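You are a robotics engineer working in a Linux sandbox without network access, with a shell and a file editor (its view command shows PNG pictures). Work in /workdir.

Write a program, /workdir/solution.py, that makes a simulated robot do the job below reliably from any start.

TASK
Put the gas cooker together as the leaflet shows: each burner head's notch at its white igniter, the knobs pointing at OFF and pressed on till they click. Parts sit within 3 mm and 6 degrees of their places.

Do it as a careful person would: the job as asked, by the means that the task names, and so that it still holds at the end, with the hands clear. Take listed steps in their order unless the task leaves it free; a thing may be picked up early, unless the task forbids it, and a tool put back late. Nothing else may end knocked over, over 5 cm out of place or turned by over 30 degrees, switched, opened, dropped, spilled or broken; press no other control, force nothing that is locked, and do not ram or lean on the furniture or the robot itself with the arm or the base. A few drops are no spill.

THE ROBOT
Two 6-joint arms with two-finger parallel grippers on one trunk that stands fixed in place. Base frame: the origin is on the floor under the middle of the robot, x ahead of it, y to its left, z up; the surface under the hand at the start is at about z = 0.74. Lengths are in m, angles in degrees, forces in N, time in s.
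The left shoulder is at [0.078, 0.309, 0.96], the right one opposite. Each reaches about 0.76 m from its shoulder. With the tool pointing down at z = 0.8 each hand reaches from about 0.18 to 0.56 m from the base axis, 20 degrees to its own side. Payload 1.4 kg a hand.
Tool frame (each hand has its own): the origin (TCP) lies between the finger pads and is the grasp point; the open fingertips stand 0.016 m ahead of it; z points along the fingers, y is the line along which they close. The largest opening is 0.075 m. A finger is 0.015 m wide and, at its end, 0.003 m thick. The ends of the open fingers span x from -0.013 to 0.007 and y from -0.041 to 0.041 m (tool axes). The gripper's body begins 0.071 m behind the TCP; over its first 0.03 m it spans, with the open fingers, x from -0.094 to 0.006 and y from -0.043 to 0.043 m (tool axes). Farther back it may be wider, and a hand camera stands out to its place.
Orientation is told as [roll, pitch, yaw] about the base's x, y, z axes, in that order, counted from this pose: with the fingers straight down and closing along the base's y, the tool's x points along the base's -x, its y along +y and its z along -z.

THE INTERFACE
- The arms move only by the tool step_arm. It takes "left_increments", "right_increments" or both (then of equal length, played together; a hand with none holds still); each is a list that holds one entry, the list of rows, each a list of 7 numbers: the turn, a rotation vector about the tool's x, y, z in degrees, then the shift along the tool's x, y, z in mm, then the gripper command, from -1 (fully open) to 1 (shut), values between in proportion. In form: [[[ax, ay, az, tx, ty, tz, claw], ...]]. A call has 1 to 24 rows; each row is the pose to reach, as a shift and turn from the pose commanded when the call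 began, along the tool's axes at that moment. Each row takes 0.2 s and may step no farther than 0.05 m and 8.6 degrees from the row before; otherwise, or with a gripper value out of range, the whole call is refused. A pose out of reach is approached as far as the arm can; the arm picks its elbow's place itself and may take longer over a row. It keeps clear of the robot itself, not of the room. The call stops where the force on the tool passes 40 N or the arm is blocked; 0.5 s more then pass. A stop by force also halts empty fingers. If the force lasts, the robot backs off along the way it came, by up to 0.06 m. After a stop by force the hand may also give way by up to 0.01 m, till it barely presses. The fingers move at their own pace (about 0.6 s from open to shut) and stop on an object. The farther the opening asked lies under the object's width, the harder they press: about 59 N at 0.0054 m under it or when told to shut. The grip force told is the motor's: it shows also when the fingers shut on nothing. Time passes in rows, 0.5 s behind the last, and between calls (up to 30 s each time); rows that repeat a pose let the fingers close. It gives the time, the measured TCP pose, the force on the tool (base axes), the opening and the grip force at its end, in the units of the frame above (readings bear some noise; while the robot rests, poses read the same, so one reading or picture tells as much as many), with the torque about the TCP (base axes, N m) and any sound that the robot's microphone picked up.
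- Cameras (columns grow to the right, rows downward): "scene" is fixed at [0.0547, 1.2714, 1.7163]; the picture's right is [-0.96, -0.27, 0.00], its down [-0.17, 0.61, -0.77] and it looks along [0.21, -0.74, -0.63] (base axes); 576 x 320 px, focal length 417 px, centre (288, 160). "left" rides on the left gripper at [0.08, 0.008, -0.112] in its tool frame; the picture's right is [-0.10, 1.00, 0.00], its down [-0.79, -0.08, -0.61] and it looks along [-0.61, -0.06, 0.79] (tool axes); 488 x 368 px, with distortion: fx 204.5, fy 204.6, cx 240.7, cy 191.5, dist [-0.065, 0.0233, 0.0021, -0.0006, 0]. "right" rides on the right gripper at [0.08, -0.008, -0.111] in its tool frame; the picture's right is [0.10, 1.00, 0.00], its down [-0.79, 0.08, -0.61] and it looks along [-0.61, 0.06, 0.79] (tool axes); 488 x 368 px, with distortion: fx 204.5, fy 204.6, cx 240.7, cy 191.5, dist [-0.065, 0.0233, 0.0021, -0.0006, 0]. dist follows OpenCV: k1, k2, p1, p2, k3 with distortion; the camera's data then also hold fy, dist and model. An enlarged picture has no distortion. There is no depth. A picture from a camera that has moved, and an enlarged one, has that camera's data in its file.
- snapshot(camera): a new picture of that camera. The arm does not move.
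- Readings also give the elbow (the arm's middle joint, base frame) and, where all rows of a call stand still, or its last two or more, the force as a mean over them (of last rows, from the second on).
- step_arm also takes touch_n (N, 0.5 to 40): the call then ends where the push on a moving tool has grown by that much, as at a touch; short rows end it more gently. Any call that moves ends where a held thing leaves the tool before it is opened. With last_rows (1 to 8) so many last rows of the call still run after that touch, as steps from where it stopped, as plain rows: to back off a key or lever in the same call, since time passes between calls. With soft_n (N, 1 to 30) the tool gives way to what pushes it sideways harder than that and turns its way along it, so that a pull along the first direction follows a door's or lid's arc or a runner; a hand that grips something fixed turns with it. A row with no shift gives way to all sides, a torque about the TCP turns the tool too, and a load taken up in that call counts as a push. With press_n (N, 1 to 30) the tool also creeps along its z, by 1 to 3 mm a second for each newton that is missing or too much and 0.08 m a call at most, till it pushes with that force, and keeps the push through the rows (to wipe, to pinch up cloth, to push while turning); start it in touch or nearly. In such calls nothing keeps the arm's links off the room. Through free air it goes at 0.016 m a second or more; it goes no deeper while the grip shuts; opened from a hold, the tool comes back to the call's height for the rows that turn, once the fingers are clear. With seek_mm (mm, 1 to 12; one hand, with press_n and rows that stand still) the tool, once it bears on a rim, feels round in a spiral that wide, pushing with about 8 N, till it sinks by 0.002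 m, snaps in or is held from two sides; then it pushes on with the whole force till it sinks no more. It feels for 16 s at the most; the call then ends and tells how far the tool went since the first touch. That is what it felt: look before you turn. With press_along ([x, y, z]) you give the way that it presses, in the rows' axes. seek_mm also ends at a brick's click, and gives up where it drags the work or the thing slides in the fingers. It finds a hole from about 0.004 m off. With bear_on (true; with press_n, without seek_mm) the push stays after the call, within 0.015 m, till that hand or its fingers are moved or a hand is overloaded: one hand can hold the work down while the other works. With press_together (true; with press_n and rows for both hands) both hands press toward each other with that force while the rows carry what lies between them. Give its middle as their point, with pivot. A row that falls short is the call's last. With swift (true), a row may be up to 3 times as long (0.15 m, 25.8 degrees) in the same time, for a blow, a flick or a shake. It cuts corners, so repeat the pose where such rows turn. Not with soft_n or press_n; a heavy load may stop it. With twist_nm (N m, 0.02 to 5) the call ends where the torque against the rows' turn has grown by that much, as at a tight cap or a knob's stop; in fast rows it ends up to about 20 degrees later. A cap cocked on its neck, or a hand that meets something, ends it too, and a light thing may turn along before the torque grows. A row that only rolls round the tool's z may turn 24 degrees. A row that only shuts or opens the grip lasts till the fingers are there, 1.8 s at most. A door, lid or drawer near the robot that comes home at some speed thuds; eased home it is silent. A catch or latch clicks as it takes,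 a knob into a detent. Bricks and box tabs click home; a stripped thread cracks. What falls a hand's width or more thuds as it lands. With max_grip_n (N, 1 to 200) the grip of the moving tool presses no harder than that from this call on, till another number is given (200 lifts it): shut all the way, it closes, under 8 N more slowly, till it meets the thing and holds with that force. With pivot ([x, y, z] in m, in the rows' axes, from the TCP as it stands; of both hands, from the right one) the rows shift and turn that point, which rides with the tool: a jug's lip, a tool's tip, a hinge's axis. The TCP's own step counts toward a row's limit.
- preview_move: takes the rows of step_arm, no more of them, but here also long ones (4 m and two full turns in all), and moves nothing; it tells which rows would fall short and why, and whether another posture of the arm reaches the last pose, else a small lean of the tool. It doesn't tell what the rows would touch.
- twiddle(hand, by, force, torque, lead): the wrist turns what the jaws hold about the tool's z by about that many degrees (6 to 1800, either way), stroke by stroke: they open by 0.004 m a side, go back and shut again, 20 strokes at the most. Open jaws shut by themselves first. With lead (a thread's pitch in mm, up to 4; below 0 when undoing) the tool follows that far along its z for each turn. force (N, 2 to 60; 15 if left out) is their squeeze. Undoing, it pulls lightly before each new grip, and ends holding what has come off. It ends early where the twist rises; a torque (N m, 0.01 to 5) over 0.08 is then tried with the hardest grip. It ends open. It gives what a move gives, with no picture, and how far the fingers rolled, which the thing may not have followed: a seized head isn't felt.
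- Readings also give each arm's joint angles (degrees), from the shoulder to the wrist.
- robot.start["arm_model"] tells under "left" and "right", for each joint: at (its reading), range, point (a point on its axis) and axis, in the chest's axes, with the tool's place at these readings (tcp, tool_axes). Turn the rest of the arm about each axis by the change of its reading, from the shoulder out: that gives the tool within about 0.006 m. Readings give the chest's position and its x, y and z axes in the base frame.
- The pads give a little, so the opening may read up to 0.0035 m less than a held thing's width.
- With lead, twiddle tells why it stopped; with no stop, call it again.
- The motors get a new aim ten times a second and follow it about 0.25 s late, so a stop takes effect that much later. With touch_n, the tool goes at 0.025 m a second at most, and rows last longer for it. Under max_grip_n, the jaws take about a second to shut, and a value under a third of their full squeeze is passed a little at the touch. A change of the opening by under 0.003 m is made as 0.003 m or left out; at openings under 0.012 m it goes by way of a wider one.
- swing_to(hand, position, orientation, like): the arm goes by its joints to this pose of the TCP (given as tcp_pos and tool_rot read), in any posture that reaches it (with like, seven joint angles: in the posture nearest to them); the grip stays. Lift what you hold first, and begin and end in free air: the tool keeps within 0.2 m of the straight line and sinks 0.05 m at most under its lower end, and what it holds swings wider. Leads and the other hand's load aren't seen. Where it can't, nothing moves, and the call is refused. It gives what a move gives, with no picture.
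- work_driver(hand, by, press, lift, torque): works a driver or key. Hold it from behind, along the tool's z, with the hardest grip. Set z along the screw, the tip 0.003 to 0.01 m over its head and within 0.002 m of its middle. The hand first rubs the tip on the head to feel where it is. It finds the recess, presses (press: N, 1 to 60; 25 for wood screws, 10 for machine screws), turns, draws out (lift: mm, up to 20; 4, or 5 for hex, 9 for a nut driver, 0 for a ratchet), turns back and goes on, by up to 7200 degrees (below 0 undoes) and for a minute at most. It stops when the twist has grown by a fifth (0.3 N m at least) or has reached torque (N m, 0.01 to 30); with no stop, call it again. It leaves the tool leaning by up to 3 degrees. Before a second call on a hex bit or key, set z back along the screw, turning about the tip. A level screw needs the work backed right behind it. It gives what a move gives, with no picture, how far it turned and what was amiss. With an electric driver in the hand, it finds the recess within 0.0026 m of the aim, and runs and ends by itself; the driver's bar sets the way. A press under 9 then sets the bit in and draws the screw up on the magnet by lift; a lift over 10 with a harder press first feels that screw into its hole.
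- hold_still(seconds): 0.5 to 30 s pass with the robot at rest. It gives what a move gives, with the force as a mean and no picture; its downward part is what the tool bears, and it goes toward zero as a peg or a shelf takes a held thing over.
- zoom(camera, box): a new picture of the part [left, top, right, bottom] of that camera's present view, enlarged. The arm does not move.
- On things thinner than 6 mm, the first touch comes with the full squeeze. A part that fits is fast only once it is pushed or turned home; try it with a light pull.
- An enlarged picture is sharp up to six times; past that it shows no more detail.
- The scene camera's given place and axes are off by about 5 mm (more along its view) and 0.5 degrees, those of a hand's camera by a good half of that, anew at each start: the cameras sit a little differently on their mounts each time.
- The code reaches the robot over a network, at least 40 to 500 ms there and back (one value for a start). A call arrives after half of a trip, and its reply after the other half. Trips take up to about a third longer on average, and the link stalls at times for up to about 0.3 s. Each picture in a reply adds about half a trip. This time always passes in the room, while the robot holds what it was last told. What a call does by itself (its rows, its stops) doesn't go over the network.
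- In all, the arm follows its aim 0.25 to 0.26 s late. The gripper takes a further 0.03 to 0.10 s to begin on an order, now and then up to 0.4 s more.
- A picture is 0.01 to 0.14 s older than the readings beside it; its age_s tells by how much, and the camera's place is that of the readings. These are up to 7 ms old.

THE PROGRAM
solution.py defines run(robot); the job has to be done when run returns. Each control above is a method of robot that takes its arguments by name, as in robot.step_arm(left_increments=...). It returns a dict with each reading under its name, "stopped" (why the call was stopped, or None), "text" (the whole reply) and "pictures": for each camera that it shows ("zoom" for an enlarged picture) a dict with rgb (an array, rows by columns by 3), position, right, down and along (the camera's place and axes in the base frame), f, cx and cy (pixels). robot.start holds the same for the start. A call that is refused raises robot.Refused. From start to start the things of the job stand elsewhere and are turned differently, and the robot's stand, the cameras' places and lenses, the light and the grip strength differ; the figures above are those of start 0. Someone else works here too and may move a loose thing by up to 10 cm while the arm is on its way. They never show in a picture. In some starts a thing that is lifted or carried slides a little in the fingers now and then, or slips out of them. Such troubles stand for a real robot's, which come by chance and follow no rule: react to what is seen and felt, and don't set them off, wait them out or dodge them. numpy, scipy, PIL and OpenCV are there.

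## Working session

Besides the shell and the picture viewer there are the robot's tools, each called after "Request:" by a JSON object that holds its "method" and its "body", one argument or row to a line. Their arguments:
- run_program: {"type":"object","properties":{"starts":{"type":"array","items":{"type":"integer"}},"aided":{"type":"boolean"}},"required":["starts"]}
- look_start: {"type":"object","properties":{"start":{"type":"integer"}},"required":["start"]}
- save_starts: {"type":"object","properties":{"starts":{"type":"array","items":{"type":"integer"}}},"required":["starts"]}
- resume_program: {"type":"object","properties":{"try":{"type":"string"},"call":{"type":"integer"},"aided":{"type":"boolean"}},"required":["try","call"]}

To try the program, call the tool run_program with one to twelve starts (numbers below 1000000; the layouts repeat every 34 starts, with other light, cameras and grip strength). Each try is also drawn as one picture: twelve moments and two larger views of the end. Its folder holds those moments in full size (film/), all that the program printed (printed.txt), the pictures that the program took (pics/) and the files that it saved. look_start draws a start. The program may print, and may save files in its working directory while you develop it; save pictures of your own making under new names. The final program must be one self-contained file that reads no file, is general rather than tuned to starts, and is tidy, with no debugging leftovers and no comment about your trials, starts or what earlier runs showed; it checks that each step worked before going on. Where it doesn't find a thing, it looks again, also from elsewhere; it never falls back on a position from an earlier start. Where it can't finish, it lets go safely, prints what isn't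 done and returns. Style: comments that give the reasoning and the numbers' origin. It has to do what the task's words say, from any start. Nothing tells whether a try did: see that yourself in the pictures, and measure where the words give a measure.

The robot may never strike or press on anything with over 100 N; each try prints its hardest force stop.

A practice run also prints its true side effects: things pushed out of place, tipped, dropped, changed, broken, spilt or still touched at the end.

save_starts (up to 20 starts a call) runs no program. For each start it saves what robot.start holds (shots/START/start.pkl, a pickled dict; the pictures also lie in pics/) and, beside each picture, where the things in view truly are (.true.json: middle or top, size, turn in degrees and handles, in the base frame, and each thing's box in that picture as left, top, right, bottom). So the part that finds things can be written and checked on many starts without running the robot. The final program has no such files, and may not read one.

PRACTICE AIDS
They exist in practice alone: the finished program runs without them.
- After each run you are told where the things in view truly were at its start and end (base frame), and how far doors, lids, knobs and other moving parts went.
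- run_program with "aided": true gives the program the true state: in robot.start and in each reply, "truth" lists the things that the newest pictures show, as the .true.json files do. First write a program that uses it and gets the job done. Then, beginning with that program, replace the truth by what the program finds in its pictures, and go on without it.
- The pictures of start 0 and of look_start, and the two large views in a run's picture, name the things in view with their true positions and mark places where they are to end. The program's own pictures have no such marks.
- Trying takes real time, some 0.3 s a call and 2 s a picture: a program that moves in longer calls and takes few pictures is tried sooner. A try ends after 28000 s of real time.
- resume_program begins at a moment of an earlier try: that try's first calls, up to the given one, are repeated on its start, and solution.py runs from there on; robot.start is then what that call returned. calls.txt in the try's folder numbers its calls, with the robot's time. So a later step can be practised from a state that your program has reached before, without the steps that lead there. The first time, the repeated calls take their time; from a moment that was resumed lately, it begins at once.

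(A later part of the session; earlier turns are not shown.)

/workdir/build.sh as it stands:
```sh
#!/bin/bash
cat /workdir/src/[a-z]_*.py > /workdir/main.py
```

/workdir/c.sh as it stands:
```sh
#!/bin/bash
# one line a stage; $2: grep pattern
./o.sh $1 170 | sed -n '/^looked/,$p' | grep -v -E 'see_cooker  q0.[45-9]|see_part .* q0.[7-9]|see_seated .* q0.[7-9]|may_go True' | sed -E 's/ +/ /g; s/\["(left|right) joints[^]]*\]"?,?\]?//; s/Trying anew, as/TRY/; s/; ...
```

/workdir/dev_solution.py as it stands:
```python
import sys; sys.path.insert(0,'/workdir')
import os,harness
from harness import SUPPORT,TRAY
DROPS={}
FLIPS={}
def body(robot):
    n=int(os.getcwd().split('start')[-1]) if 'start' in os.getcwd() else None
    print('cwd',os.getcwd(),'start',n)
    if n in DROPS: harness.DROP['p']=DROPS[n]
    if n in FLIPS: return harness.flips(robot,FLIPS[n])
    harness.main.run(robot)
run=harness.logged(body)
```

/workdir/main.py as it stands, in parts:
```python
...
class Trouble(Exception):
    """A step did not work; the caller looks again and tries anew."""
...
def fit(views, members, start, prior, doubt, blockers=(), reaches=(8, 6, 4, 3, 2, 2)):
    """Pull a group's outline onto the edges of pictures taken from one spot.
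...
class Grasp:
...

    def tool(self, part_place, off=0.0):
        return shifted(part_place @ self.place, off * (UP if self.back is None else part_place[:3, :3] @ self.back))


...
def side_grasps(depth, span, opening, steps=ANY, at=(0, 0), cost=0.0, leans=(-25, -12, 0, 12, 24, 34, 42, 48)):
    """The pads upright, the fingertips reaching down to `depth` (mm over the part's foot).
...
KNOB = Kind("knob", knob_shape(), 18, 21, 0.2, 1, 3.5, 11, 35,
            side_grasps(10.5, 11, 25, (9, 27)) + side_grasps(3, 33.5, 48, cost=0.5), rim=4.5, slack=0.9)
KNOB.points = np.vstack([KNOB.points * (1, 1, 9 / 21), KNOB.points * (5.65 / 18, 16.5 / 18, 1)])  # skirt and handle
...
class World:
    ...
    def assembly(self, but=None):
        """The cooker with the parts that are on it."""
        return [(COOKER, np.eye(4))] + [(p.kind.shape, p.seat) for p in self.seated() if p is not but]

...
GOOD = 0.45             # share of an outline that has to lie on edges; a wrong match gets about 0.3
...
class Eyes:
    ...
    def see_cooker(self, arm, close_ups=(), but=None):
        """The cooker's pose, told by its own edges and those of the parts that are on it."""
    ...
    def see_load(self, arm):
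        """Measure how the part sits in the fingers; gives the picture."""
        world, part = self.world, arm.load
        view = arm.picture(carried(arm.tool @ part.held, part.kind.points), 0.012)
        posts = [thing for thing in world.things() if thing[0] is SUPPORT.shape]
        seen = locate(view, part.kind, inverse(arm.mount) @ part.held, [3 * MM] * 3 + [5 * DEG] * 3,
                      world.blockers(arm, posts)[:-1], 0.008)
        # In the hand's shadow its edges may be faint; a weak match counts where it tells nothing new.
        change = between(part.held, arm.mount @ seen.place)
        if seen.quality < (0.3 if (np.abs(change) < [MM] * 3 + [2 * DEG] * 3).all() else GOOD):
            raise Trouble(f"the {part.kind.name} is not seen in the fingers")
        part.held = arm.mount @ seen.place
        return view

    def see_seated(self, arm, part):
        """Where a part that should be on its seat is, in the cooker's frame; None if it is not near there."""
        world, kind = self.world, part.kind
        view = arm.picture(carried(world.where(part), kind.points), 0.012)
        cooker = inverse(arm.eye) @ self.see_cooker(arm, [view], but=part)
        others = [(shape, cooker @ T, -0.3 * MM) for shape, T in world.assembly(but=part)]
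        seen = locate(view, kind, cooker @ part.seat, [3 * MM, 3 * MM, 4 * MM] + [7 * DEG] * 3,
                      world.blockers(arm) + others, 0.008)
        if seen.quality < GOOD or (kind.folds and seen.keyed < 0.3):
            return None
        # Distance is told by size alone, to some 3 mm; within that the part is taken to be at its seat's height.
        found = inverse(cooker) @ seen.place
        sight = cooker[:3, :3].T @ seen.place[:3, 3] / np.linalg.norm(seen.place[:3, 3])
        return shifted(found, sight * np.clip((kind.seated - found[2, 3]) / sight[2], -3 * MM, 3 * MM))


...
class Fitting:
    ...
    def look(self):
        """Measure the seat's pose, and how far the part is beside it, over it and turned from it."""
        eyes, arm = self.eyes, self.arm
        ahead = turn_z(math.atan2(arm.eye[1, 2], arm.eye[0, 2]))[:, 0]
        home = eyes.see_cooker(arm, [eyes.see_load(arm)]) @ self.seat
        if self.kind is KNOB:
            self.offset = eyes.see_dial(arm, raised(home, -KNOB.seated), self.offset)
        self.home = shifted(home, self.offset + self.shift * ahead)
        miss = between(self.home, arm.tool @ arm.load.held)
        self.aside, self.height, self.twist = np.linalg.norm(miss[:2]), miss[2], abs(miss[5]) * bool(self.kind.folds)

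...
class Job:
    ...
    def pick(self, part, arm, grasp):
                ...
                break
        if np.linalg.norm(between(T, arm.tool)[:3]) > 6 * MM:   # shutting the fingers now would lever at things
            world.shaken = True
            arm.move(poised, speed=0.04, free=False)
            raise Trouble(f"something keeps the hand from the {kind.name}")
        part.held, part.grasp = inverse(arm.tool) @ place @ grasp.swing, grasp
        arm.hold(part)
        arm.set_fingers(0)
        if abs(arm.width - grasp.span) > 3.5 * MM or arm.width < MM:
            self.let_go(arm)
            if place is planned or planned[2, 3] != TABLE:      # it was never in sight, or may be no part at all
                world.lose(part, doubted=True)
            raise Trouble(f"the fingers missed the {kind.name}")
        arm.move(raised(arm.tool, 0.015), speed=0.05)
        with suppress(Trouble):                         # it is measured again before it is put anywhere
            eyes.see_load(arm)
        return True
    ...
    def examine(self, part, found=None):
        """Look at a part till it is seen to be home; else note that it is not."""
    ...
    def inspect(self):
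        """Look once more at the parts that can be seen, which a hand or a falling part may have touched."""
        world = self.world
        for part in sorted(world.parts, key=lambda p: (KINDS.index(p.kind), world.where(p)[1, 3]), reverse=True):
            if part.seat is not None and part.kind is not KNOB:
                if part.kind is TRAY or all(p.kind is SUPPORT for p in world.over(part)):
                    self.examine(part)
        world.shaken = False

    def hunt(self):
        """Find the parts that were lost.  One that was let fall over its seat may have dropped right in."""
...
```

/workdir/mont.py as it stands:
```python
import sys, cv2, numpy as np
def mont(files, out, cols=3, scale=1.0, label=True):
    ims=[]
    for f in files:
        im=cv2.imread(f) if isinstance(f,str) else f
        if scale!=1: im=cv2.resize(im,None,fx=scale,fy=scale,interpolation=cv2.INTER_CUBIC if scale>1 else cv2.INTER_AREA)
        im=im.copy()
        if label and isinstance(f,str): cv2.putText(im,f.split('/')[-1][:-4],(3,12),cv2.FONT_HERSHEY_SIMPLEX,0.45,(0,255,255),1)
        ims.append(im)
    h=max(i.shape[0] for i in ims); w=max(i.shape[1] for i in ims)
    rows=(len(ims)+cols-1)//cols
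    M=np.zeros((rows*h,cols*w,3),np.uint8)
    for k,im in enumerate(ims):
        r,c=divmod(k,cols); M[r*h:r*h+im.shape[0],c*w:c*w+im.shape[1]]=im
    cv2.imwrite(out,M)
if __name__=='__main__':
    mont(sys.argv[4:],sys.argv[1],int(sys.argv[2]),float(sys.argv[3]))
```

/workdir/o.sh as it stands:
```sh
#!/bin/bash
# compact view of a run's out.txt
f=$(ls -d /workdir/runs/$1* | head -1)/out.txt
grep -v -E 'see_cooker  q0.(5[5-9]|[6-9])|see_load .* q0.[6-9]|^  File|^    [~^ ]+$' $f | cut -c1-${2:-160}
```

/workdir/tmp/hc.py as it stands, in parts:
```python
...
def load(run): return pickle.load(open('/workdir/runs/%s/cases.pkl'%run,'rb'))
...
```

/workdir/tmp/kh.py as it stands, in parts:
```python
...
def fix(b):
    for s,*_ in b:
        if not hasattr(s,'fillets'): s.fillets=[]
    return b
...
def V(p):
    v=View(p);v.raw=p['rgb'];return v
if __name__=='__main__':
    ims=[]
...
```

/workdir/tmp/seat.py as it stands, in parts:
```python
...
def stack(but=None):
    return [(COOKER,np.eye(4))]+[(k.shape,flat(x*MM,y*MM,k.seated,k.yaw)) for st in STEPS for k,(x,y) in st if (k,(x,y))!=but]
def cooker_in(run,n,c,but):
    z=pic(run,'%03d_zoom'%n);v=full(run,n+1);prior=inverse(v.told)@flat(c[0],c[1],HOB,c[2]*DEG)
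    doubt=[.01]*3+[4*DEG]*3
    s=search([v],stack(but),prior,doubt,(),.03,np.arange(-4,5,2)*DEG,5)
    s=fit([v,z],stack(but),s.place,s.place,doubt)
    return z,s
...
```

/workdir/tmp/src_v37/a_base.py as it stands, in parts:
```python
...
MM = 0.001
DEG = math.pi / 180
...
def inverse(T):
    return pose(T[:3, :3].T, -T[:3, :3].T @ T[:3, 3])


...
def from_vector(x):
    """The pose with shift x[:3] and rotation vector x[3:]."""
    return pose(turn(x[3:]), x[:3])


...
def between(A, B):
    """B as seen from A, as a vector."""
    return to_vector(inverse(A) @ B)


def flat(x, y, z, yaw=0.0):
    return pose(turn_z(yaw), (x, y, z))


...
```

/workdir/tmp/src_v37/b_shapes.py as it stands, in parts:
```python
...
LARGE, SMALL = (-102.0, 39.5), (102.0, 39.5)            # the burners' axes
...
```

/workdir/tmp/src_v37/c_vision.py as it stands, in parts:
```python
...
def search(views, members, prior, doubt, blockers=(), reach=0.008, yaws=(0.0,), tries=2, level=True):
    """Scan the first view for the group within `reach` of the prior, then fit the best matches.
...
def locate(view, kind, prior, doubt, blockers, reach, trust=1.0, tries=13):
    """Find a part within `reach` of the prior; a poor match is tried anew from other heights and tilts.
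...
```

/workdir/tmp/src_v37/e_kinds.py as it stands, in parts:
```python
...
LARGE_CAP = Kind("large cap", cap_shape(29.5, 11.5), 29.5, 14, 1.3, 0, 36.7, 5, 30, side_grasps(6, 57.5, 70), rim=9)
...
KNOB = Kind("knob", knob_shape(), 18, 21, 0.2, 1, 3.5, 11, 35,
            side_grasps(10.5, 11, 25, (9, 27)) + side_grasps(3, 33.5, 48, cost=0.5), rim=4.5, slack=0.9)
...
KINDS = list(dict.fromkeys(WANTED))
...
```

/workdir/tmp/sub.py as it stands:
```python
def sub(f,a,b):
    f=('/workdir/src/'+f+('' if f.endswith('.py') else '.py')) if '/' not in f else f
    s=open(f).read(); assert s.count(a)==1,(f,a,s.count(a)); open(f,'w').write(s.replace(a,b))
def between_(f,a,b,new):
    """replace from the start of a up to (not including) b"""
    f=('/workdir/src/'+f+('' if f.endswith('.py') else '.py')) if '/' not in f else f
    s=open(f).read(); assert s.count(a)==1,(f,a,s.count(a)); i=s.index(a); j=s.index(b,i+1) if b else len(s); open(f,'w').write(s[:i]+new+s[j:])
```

View /workdir/tmp/m.png

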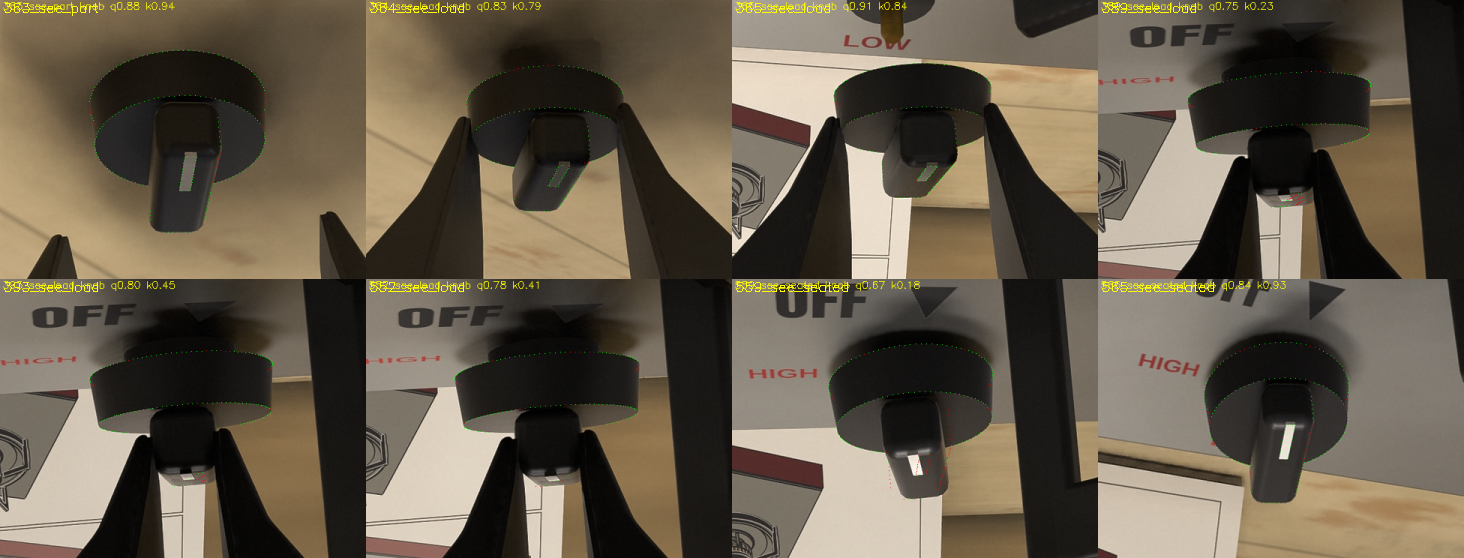

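```bash
cd /workdir; export PYTHONPATH=$PYTHONPATH:tmp; cat > tmp/seat2.py <<'E'
from seat import *
rng=np.random.default_rng(0)
for n in (760,763,766):
    but=(LARGE_CAP,LARGE);z,s=cooker_in('038_start159',n,(.432,.121,-86),but)
    seat=flat(LARGE[0]*MM,LARGE[1]*MM,LARGE_CAP.seated);o=[]
    others=[(sh,s.place@T,-.3*MM) for sh,T in stack(but)]
    for k in range(10):
        P=s.place@seat@from_vector(rng.normal(size=6)*([MM]*3+[.4*DEG]*3))
        seen=locate(z,LARGE_CAP,P,[3*MM,3*MM,4*MM]+[7*DEG]*3,others,.008)
        m=between(seat,inverse(s.place)@seen.place)
        o.append('q%.2f %.1f,%.1f,%.1f t%.1f'%(seen.quality,*(m[:3]/MM),np.hypot(*m[3:5])/DEG))
    print(n,' | '.join(o))
E
python tmp/seat2.py; ls -d runs/0{29,3}*/log.pkl 2>/dev/null | wc -l; ls runs/0{29,3}*/log.pkl | cut -d/ -f2 | cut -d_ -f1 | uniq -c; du -sh runs; df -h . | tail -1
```

```text
760 q0.66 0.8,0.9,-0.1 t0.3 | q0.65 0.7,0.5,0.5 t3.0 | q0.64 0.8,0.9,-0.1 t0.3 | q0.64 0.7,0.5,0.5 t3.0 | q0.64 0.7,0.5,0.4 t3.0 | q0.64 0.7,0.5,0.5 t3.0 | q0.64 0.6,0.5,0.5 t3.1 | q0.66 0.8,0.9,-0.1 t0.3 | q0.65 0.8,0.9,-0.1 t0.3 | q0.64 0.7,0.5,0.4 t3.0
763 q0.66 0.0,1.4,0.5 t2.0 | q0.68 0.0,1.4,0.4 t2.0 | q0.67 0.0,1.4,0.4 t2.0 | q0.68 0.0,1.4,0.3 t2.0 | q0.67 0.0,1.4,0.4 t2.0 | q0.68 -0.1,1.8,-0.0 t0.9 | q0.71 0.0,1.5,0.3 t2.0 | q0.68 -0.1,1.8,-0.0 t0.9 | q0.68 -0.1,1.8,-0.1 t0.9 | q0.67 0.0,1.4,0.4 t2.0
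766 q0.71 0.8,0.9,-0.1 t0.1 | q0.70 0.8,0.9,-0.0 t0.1 | q0.62 0.5,0.7,0.4 t2.7 | q0.70 0.8,0.9,-0.0 t0.1 | q0.71 0.8,0.9,-0.1 t0.1 | q0.70 0.8,0.9,-0.0 t0.0 | q0.71 0.8,0.9,-0.1 t0.1 | q0.63 0.6,0.7,0.4 t2.7 | q0.70 0.8,0.9,-0.0 t0.1 | q0.70 0.8,0.9,-0.1 t0.1
72
     12 029
      2 030
     12 031
     12 032
     12 033
     12 035
      6 036
      4 039
41G	runs
/dev/vda        252G   43G   40G  52% /
```

```bash
cd /workdir; cat runs/03[2-9]*/out.txt | grep -A8 -E "^knob (left|right)" | grep -E "^knob|held" | paste -sd' ' | sed 's/ knob /\nknob /g' | python -c "
import sys,re,collections
S=collections.defaultdict(list)
for l in sys.stdin:
    m=re.search(r'lean (\d+) span (\d+).*held \[(\S+) (\S+) (\S+)\|(\S+) (\S+) (\S+)\] width (\S+)',l)
    if m: S[int(m[2]),round(int(m[1])/6)*6,'via' in l or 'ASIDE' in l].append((float(m[9]),float(m[8])))
for k in sorted(S): print(k,len(S[k]),' '.join('%.1f/%.0f'%v for v in S[k][:12]) if k[0]>20 else '')
"
```

```text
(11, 0, False) 10 
(11, 0, True) 4 
(11, 12, False) 21 
(11, 12, True) 4 
(11, 24, False) 7 
(34, 0, False) 13 34.9/0 34.4/1 34.6/-1 34.3/-2 32.8/-0 34.6/0 34.4/1 34.0/-0 34.2/-1 34.4/0 34.8/-0 34.9/-0
(34, 12, False) 8 33.3/1 34.2/-0 34.4/-0 32.8/-0 34.2/1 34.2/-1 34.3/0 34.4/-1
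(34, 12, True) 3 33.6/-0 33.3/-0 33.9/0
(34, 24, False) 1 33.0/1
(34, 24, True) 2 32.6/0 34.0/1
(34, 36, False) 6 33.4/-1 33.1/-1 33.4/-0 33.6/-0 33.5/-0 31.9/-5
(34, 42, False) 5 32.8/0 32.8/1 32.6/-2 32.3/4 31.9/8
(34, 48, False) 6 32.2/-0 32.2/6 32.2/3 32.8/-0 32.5/6 31.9/2
```

```bash
cd /workdir; export PYTHONPATH=$PYTHONPATH:tmp; cat > tmp/ext.py <<'E'
from kh import *
import glob
part=int(sys.argv[1]);S=[];Kn=[]
for f in sorted(glob.glob('/workdir/runs/0[23][0-9]_*/log.pkl'))[part::2]:
    run=f.split('/')[-2]
    if run[:3]<'029': continue
    try: L=pickle.load(open(f,'rb'))
    except Exception as e: print(run,e);continue
    for i,l in enumerate(L):
        d=dict(run=run,n=l['n'],kind=l['kind'],pic=l['pics'][-1],place=l['place'],prior=l['prior'],blockers=l['blockers'],quality=l['quality'],keyed=l['keyed'],doubt=l['doubt'],arms=l['arms'])
        if l['who']=='see_seated':
            m=between(l['prior'],l['place'])
            if np.hypot(*m[3:5])>1.2*DEG or np.linalg.norm(m[:3])>3*MM or l['quality']<.5 or i%12==0: S.append(d)
        elif l['who']=='see_load' and l['kind']=='knob' and l['keyed']<.55: Kn.append(d)
pickle.dump((S,Kn),open('/workdir/tmp/ext%d.pkl'%part,'wb'));print(len(S),len(Kn))
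E
time (python tmp/ext.py 0 & python tmp/ext.py 1; wait)
```

```text
70 71
68 25
real	0m25.545s
user	0m3.774s
sys	0m3.368s
```

```bash
cd /workdir; export PYTHONPATH=$PYTHONPATH:tmp; cat > tmp/ext2.py <<'E'
from kh import *
S,Kn=[sum(x,[]) for x in zip(*[pickle.load(open('/workdir/tmp/ext%d.pkl'%k,'rb')) for k in (0,1)])]
K={k.name:k for k in KINDS}
if __name__=='__main__' and sys.argv[1]=='seat':
  for d in S:
    kind=K[d['kind']];v=V(d['pic']);bl=fix(d['blockers']);P=d['prior']
    m=between(P,d['place'])
    if d['quality']<.4 or not (np.hypot(*m[3:5])>1.2*DEG or np.linalg.norm(m[:3])>3*MM): continue
    s=locate(v,kind,P,[3*MM,3*MM,4*MM]+[7*DEG]*3,bl,.008);m=between(P,s.place)
    l=locate(v,kind,P,[3*MM,3*MM,4*MM,.1*DEG,.1*DEG,7*DEG],bl,.004,tries=1);n=between(P,l.place)
    print(d['run'][1:].replace('_start',':'),d['n'],kind.name.replace(' ','_'),'free q%.2f %.1f/%.1f t%.1f'%(s.quality,np.hypot(*m[:2])/MM,m[2]/MM,np.hypot(*m[3:5])/DEG),'level q%.2f %.1f/%.1f t%.1f'%(l.quality,np.hypot(*n[:2])/MM,n[2]/MM,np.hypot(*n[3:5])/DEG))
if __name__=='__main__' and sys.argv[1]=='knob':
  import collections;o=collections.defaultdict(list)
  for d in Kn:
    v=V(d['pic']);bl=fix(d['blockers'])
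    s=locate(v,KNOB,d['place'],[3*MM]*3+[5*DEG]*3,bl,.008,.15);m=between(d['place'],s.place)
    o[d['run'][1:].replace('_start',':')].append('%.2f>%.2f/%.0f'%(d['keyed'],s.keyed,m[5]/DEG))
  for r in o: print(r,len(o[r]),' '.join(o[r][:14]))
E
python tmp/ext2.py seat > tmp/e_seat.txt & python tmp/ext2.py knob; wait; cat tmp/e_seat.txt
```

```text
31:58 1 0.52>0.54/-0
32:61 7 0.50>0.50/-0 0.50>0.50/-0 0.50>0.50/-0 0.50>0.50/-0 0.50>0.50/-0 0.51>0.50/-0 0.50>0.51/0
33:86 6 0.48>0.48/0 0.48>0.47/0 0.48>0.48/0 0.47>0.47/0 0.48>0.48/-0 0.47>0.47/0
35:113 10 0.48>0.48/0 0.53>0.65/0 0.46>0.46/-0 0.46>0.58/3 0.45>0.45/0 0.52>0.52/-0 0.51>0.51/-0 0.50>0.50/-0 0.50>0.50/-0 0.53>0.53/0
39:159 1 0.00>0.00/0
29:11 8 0.49>0.80/-7 0.45>0.49/0 0.50>0.55/0 0.49>0.51/0 0.50>0.51/-0 0.43>0.47/0 0.43>0.46/0 0.50>0.49/-0
31:59 1 0.52>0.52/-0
32:78 1 0.00>0.00/0
32:91 2 0.00>0.00/0 0.52>0.54/0
33:68 2 0.55>0.55/0 0.52>0.52/-0
33:79 15 0.48>0.48/-0 0.46>0.46/0 0.43>0.43/0 0.48>0.48/0 0.47>0.63/-57 0.47>0.47/-0 0.45>0.45/0 0.38>0.38/-0 0.33>0.33/0 0.35>0.79/5 0.46>0.46/0 0.50>0.50/0 0.50>0.50/-0 0.41>0.41/0
35:125 1 0.00>0.00/0
39:161 41 0.37>0.32/0 0.27>0.24/0 0.23>0.27/-0 0.25>0.24/-0 0.23>0.21/0 0.45>0.83/13 0.34>0.83/13 0.32>0.81/13 0.40>0.82/13 0.44>0.52/-0 0.52>0.51/-0 0.52>0.82/12 0.52>0.82/12 0.48>0.47/-0
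29:12 257 flame_ring free q0.90 10.8/-3.1 t1.0 level q0.09 4.2/-1.1 t0.0
29:12 351 large_cap free q0.80 9.4/-4.9 t0.9 level q0.08 3.6/-0.1 t0.0
29:12 403 large_cap free q0.77 9.9/-4.0 t0.8 level q0.09 5.1/-0.2 t0.0
29:16 334 large_cap free q0.84 2.9/1.2 t0.6 level q0.72 3.3/1.1 t0.1
29:16 359 large_cap free q0.85 2.1/1.2 t0.8 level q0.66 3.0/0.7 t0.1
29:16 387 large_cap free q0.86 2.1/1.3 t0.8 level q0.62 3.0/0.9 t0.1
29:16 481 large_cap free q0.88 0.9/1.3 t1.2 level q0.44 6.1/-1.1 t0.0
29:23 442 pan_support free q0.68 3.4/1.6 t0.9 level q0.59 3.1/1.7 t0.1
29:3 2349 flame_ring free q0.46 3.2/7.9 t0.1 level q0.16 1.1/-0.0 t0.0
29:3 2352 flame_ring free q0.48 3.0/7.9 t0.2 level q0.48 2.8/7.7 t0.1
29:3 2355 flame_ring free q0.45 3.0/7.8 t0.1 level q0.24 1.3/5.9 t0.0
31:47 88 tray free q0.81 2.4/-1.9 t1.3 level q0.56 0.7/-0.4 t0.1
31:54 341 small_cap free q0.90 1.3/0.4 t1.2 level q0.65 1.5/1.5 t0.1
33:77 358 knob free q0.88 3.1/-1.3 t0.3 level q0.88 3.0/-1.2 t0.0
33:86 309 tray free q0.81 4.8/-1.2 t0.8 level q0.68 4.5/-0.8 t0.3
33:86 381 knob free q0.68 1.9/2.4 t0.7 level q0.68 1.6/2.9 t0.0
33:86 390 small_cap free q0.90 3.0/-0.3 t0.0 level q0.90 3.0/-0.3 t0.0
33:86 393 small_cap free q0.77 3.1/-0.7 t0.6 level q0.70 4.1/-1.2 t0.0
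35:113 91 tray free q0.87 2.0/-1.3 t1.2 level q0.60 0.8/-0.4 t0.1
35:113 130 tray free q0.78 2.7/-1.6 t1.1 level q0.50 1.2/-0.8 t0.1
39:149 85 tray free q0.76 1.9/-1.3 t1.3 level q0.54 0.7/-0.3 t0.1
31:38 194 small_cap free q0.65 1.0/-1.0 t4.8 level q0.70 0.7/-0.8 t0.0
31:57 200 large_cap free q0.66 0.6/2.3 t5.2 level q0.68 0.8/0.1 t0.0
31:57 1053 pan_support free q0.41 9.0/-9.0 t1.3 level q0.41 2.8/-2.2 t0.0
32:65 360 knob free q0.87 2.9/-0.8 t0.1 level q0.88 2.9/-0.8 t0.0
32:78 289 large_cap free q0.62 0.3/0.3 t2.7 level q0.69 0.4/-0.1 t0.0
33:75 121 tray free q0.85 3.7/-0.4 t0.5 level q0.82 3.9/-0.5 t0.3
33:79 106 tray free q0.88 2.8/-1.5 t1.3 level q0.55 1.1/0.2 t0.1
33:79 304 knob free q0.88 5.2/0.5 t0.1 level q0.88 5.2/0.5 t0.0
33:90 280 knob free q0.91 3.0/-1.0 t0.6 level q0.86 3.0/-1.0 t0.1
35:115 91 tray free q0.80 2.8/-2.1 t1.3 level q0.51 1.4/-0.9 t0.1
35:144 413 small_cap free q0.73 1.0/-0.5 t5.7 level q0.78 0.4/-0.0 t0.0
```

```bash
cd /workdir; export PYTHONPATH=$PYTHONPATH:tmp; cat > tmp/e64.py <<'E'
from sub import *
sub('h_eyes','''        cooker = inverse(arm.eye) @ self.see_cooker(arm, [view], but=part)
        others = [(shape, cooker @ T, -0.3 * MM) for shape, T in world.assembly(but=part)]
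        seen = locate(view, kind, cooker @ part.seat, [3 * MM, 3 * MM, 4 * MM] + [7 * DEG] * 3,
                      world.blockers(arm) + others, 0.008)
''','''        in_room = self.see_cooker(arm, [view], but=part)    # this also corrects arm.eye
        cooker = inverse(arm.eye) @ in_room
        blockers = world.blockers(arm) + [(shape, cooker @ T, -0.3 * MM) for shape, T in world.assembly(but=part)]
        # From above, a disc tilted by some degrees looks like a level one, so a tilt has to match clearly better.
        level, free = [locate(view, kind, cooker @ part.seat, [3 * MM, 3 * MM, 4 * MM, tilt, tilt, 7 * DEG], blockers,
                              0.008, tries=tries) for tilt, tries in ((0.1 * DEG, 3), (7 * DEG, 13))]
        seen = level if level.quality > max(GOOD, free.quality - 0.03) else free
''')
sub('h_eyes','''        seen = locate(view, part.kind, inverse(arm.mount) @ part.held, [3 * MM] * 3 + [5 * DEG] * 3,
                      world.blockers(arm, posts)[:-1], 0.008)
''','''        doubt, blockers = [3 * MM] * 3 + [5 * DEG] * 3, world.blockers(arm, posts)[:-1]
        seen = locate(view, part.kind, inverse(arm.mount) @ part.held, doubt, blockers, 0.008)
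        if part.kind is KNOB and seen.keyed < 0.6:      # only its white line tells that it has turned in the fingers
            starts = [seen.place @ flat(0, 0, 0, yaw * DEG) for yaw in (-18, -12, -6, 6, 12, 18)]
            turned = max((fit([view], KNOB.members, T, T, doubt, blockers, (4, 3, 2, 2)) for T in starts),
                         key=lambda s: s.keyed)
            if turned.keyed > max(0.6, seen.keyed + 0.15):
                seen = turned
''')
sub('i_job','''        if self.kind is KNOB:
            self.offset''','''        if not arm.load.grasp.fits(arm.width):
            raise Trouble(f"the {self.kind.name} has slid to another hold")
        if self.kind is KNOB:
            self.offset''')
sub('i_job','if abs(arm.width - grasp.span) > 3.5 * MM or arm.width < MM:','if not grasp.fits(arm.width):')
sub('e_kinds','''    def tool(self, part_place, off=0.0):''','''    def fits(self, width):
        """Whether shut fingers at this width hold the part as meant; their pads give by up to 3.5 mm."""
        return abs(width - self.span) < 3.5 * MM and width > MM

    def tool(self, part_place, off=0.0):''')
sub('e_kinds','side_grasps(3, 33.5, 48, cost=0.5)','side_grasps(2, 33.5, 48, cost=0.5)')
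sub('i_job','''                    self.examine(part)
        world.shaken = False''','''                    self.examine(part)
                if part.seat is None:                   # it hides what is under it till it has been cleared away
                    return
        world.shaken = False''')
E
python tmp/e64.py && ./build.sh && awk 'length>120{print FNR": "length}' main.py; cat > tmp/ext3.py <<'E'
from ext2 import *
import collections;o=collections.defaultdict(list)
for d in Kn:
    v=V(d['pic']);bl=fix(d['blockers']);doubt=[3*MM]*3+[5*DEG]*3
    starts = [d['place'] @ flat(0, 0, 0, yaw * DEG) for yaw in (-18, -12, -6, 6, 12, 18)]
    s = max((fit([v], KNOB.members, T, T, doubt, bl, (4, 3, 2, 2)) for T in starts), key=lambda s: s.keyed);m=between(d['place'],s.place)
    o[d['run'][1:].replace('_start',':')].append('%.2f>%.2f/%.0f(%+.2f)'%(d['keyed'],s.keyed,m[5]/DEG,s.quality-d['quality']) if s.keyed>max(.6,d['keyed']+.15) else '-')
for r in o: print(r,len(o[r]),' '.join(o[r][:14]))
E
python tmp/ext3.py; cat runs/03[2-9]*/out.txt | grep -E "^(knob|tray|large|small|flame|pan)[a-z ]* (left|right) cost|^   held" | paste -sd' ' | sed -E 's/ (knob|tray|large [a-z]+|small [a-z]+|flame ring|pan support) (left|right)/\n\1 \2/g' | python -c "
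import sys,re,collections
S=collections.defaultdict(list)
for l in sys.stdin:
    m=re.search(r'^(.*?) (left|right).*span (\d+).*width (\S+)',l)
    if m: S[m[1],int(m[3])].append(float(m[4]))
for k in sorted(S): print(k,len(S[k]),min(S[k]),max(S[k]))
"
```

```text
31:58 1 -
32:61 7 - - - - - - -
33:86 6 - 0.48>0.66/-1(+0.02) 0.48>0.63/-1(+0.01) - - -
35:113 10 - - - - - - - - - -
39:159 1 -
29:11 8 0.49>0.80/-7(+0.12) - - - - - - -
31:59 1 -
32:78 1 -
32:91 2 - -
33:68 2 - -
33:79 15 - - - - - - - - - 0.35>0.79/5(+0.14) 0.46>0.61/2(-0.10) - - -
35:125 1 -
39:161 41 0.37>0.78/13(+0.08) 0.27>0.82/13(+0.11) 0.23>0.82/14(+0.10) 0.25>0.82/14(+0.11) 0.23>0.83/14(+0.11) 0.45>0.83/13(+0.06) 0.34>0.83/13(+0.08) 0.32>0.81/13(+0.08) 0.40>0.82/13(+0.06) 0.44>0.81/12(+0.06) 0.52>0.82/12(+0.03) 0.52>0.82/12(+0.03) 0.52>0.82/12(+0.04) 0.48>0.81/12(+0.03)
('flame ring', 18) 2 17.8 18.0
('flame ring', 57) 36 56.3 57.1
('knob', 11) 46 3.6 11.3
('knob', 34) 44 31.9 34.9
('large cap', 58) 39 57.2 57.9
('large head', 57) 48 56.2 57.1
('pan support', 3) 81 3.2 3.8
('pan support', 4) 2 3.2 3.7
('small cap', 46) 42 45.2 46.5
('small head', 45) 57 44.4 45.0
('tray', 4) 86 3.5 4.7
('tray', 32) 4 4.0 32.5
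```

```bash
cd /workdir; export PYTHONPATH=$PYTHONPATH:tmp; cat > tmp/e65.py <<'E'
from sub import *
sub('h_eyes','if turned.keyed > max(0.6, seen.keyed + 0.15):','if turned.keyed > max(0.6, seen.keyed + 0.15) and turned.quality > seen.quality:')
E
python tmp/e65.py; ./build.sh; ./c.sh 039_start149 '^pan support' 700 | tail -n +2; O=runs/039_start149/ov; python mont.py tmp/m.png 3 0.9 $O/252_see_part.png $O/253_see_load.png $O/254_see_load.png $O/255_see_load.png $(ls $O/27[0-9]_see_part.png $O/27[0-9]_see_load.png | head -2)
```

```text
pan support left cost 3.3 lean 55 span 3 from [0.767, 0.571, 0.74] t=448 268_see_part pan support q0.66 k0.65 [0.1 6.8 3.0|0.6 0.2 -0.3] 269_see_part pan support q0.61 k0.59 [-1.3 -1.1 3.3|0.5 0.2 0.1] at [0.5 0.5 -0.4|-0.1 0.0 0.0] lag [ 0. -2.87 -0.08 -2.26 -0.07 -0.12] q [21.9 71. 46.7 10.4 1.3 -2.8] 'stops so far: 1, the held [-0.3 0.5 -0.3|0.4 0.1 0.1] width 3.8 [1.0 -2.1 62.0|-0.9 0.5 0.6] [0.6 -0.5 16.1|-0.9 -0.3 -0.1] 277_see_load pan support q0.54 k0.68 [0.0 0.1 0.0|0.0 -0.0 0.0] [0.7 1.2 8.8|0.1 -0.1 0.3] press 1.5 280_see_load pan support q0.56 k0.69 [0.0 -0.0 -0.0|-0.1 -0.0 -0.0] [-0.9 -0.1 1.2|0.1 0.6 -0.0] 285_see_seated pan support q0.59 k0.61 [-1.0 -0.6 0.0|-0.3 0.3 -0.2] SEA
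pan support right cost 0.8 lean 34 span 3 from [0.675, -0.176, 0.74] t=486 287_see_part pan support q0.68 k0.63 [0.1 -0.0 -0.9|-0.3 -0.1 0.3] at [-1.2 0.6 0.1|-0.2 -0.2 -0.2] lag [ 0. -2.69 -0.37 -1.26 -0.22 0.3 ] q [10. 53.9 68.3 24.2 -6.1 -6.2] 'stops so far: 1, the held [-1.9 -0.5 -1.5|-0.3 0.2 -0.0] width 3.5 lag [-0.18 -2.5 -0.48 -1.92 0.11 0.43] q [42.3 51.1 48.1 46.9 -2. 0.4] 'stops so far: 1, the [-2.1 2.4 50.5|-0.5 1.8 0.0] [0.3 2.3 23.1|-0.2 -0.3 0.1] [0.1 2.5 20.2|-0.0 -0.4 0.3] [-0.9 2.1 20.2|-0.0 -0.0 0.2] [2.4 2.0 22.3|0.1 -0.5 0.2] [0.7 -0.1 9.3|-0.2 -0.4 0.2] press 1.5 307_see_load pan support q0.57 k0.62 [-0.1 0.1 -0.0|0.1 0.1 0.0] [-0.4 0.1 1.4|-0.2 -0.1 0.3] 312_see_seatedls: cannot access 'runs/039_start149/ov/27[0-9]_see_part.png': No such file or directory
```

View /workdir/tmp/m.png

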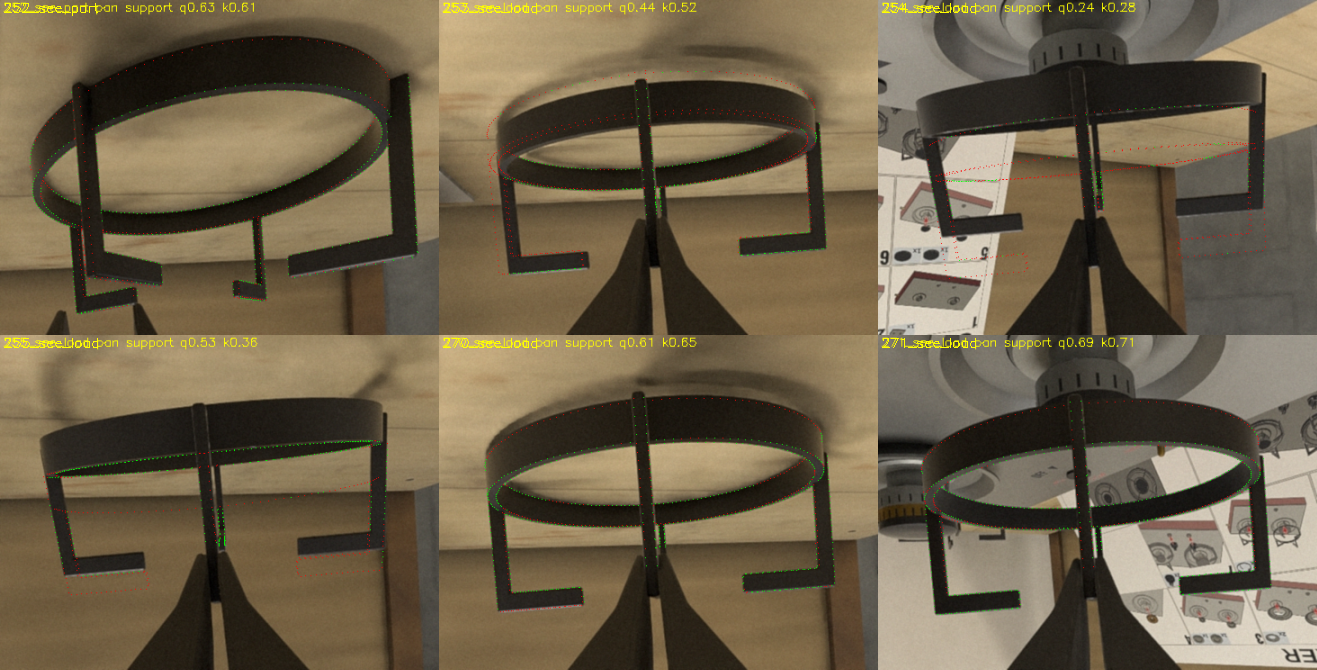

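```bash
cd /workdir; python -m py_compile main.py; awk 'length>120{print FNR": "length}' main.py; rm -rf runs/0{29,30,31}_*/log.pkl; cp dev_solution.py solution.py
```

```text
(no output)
```

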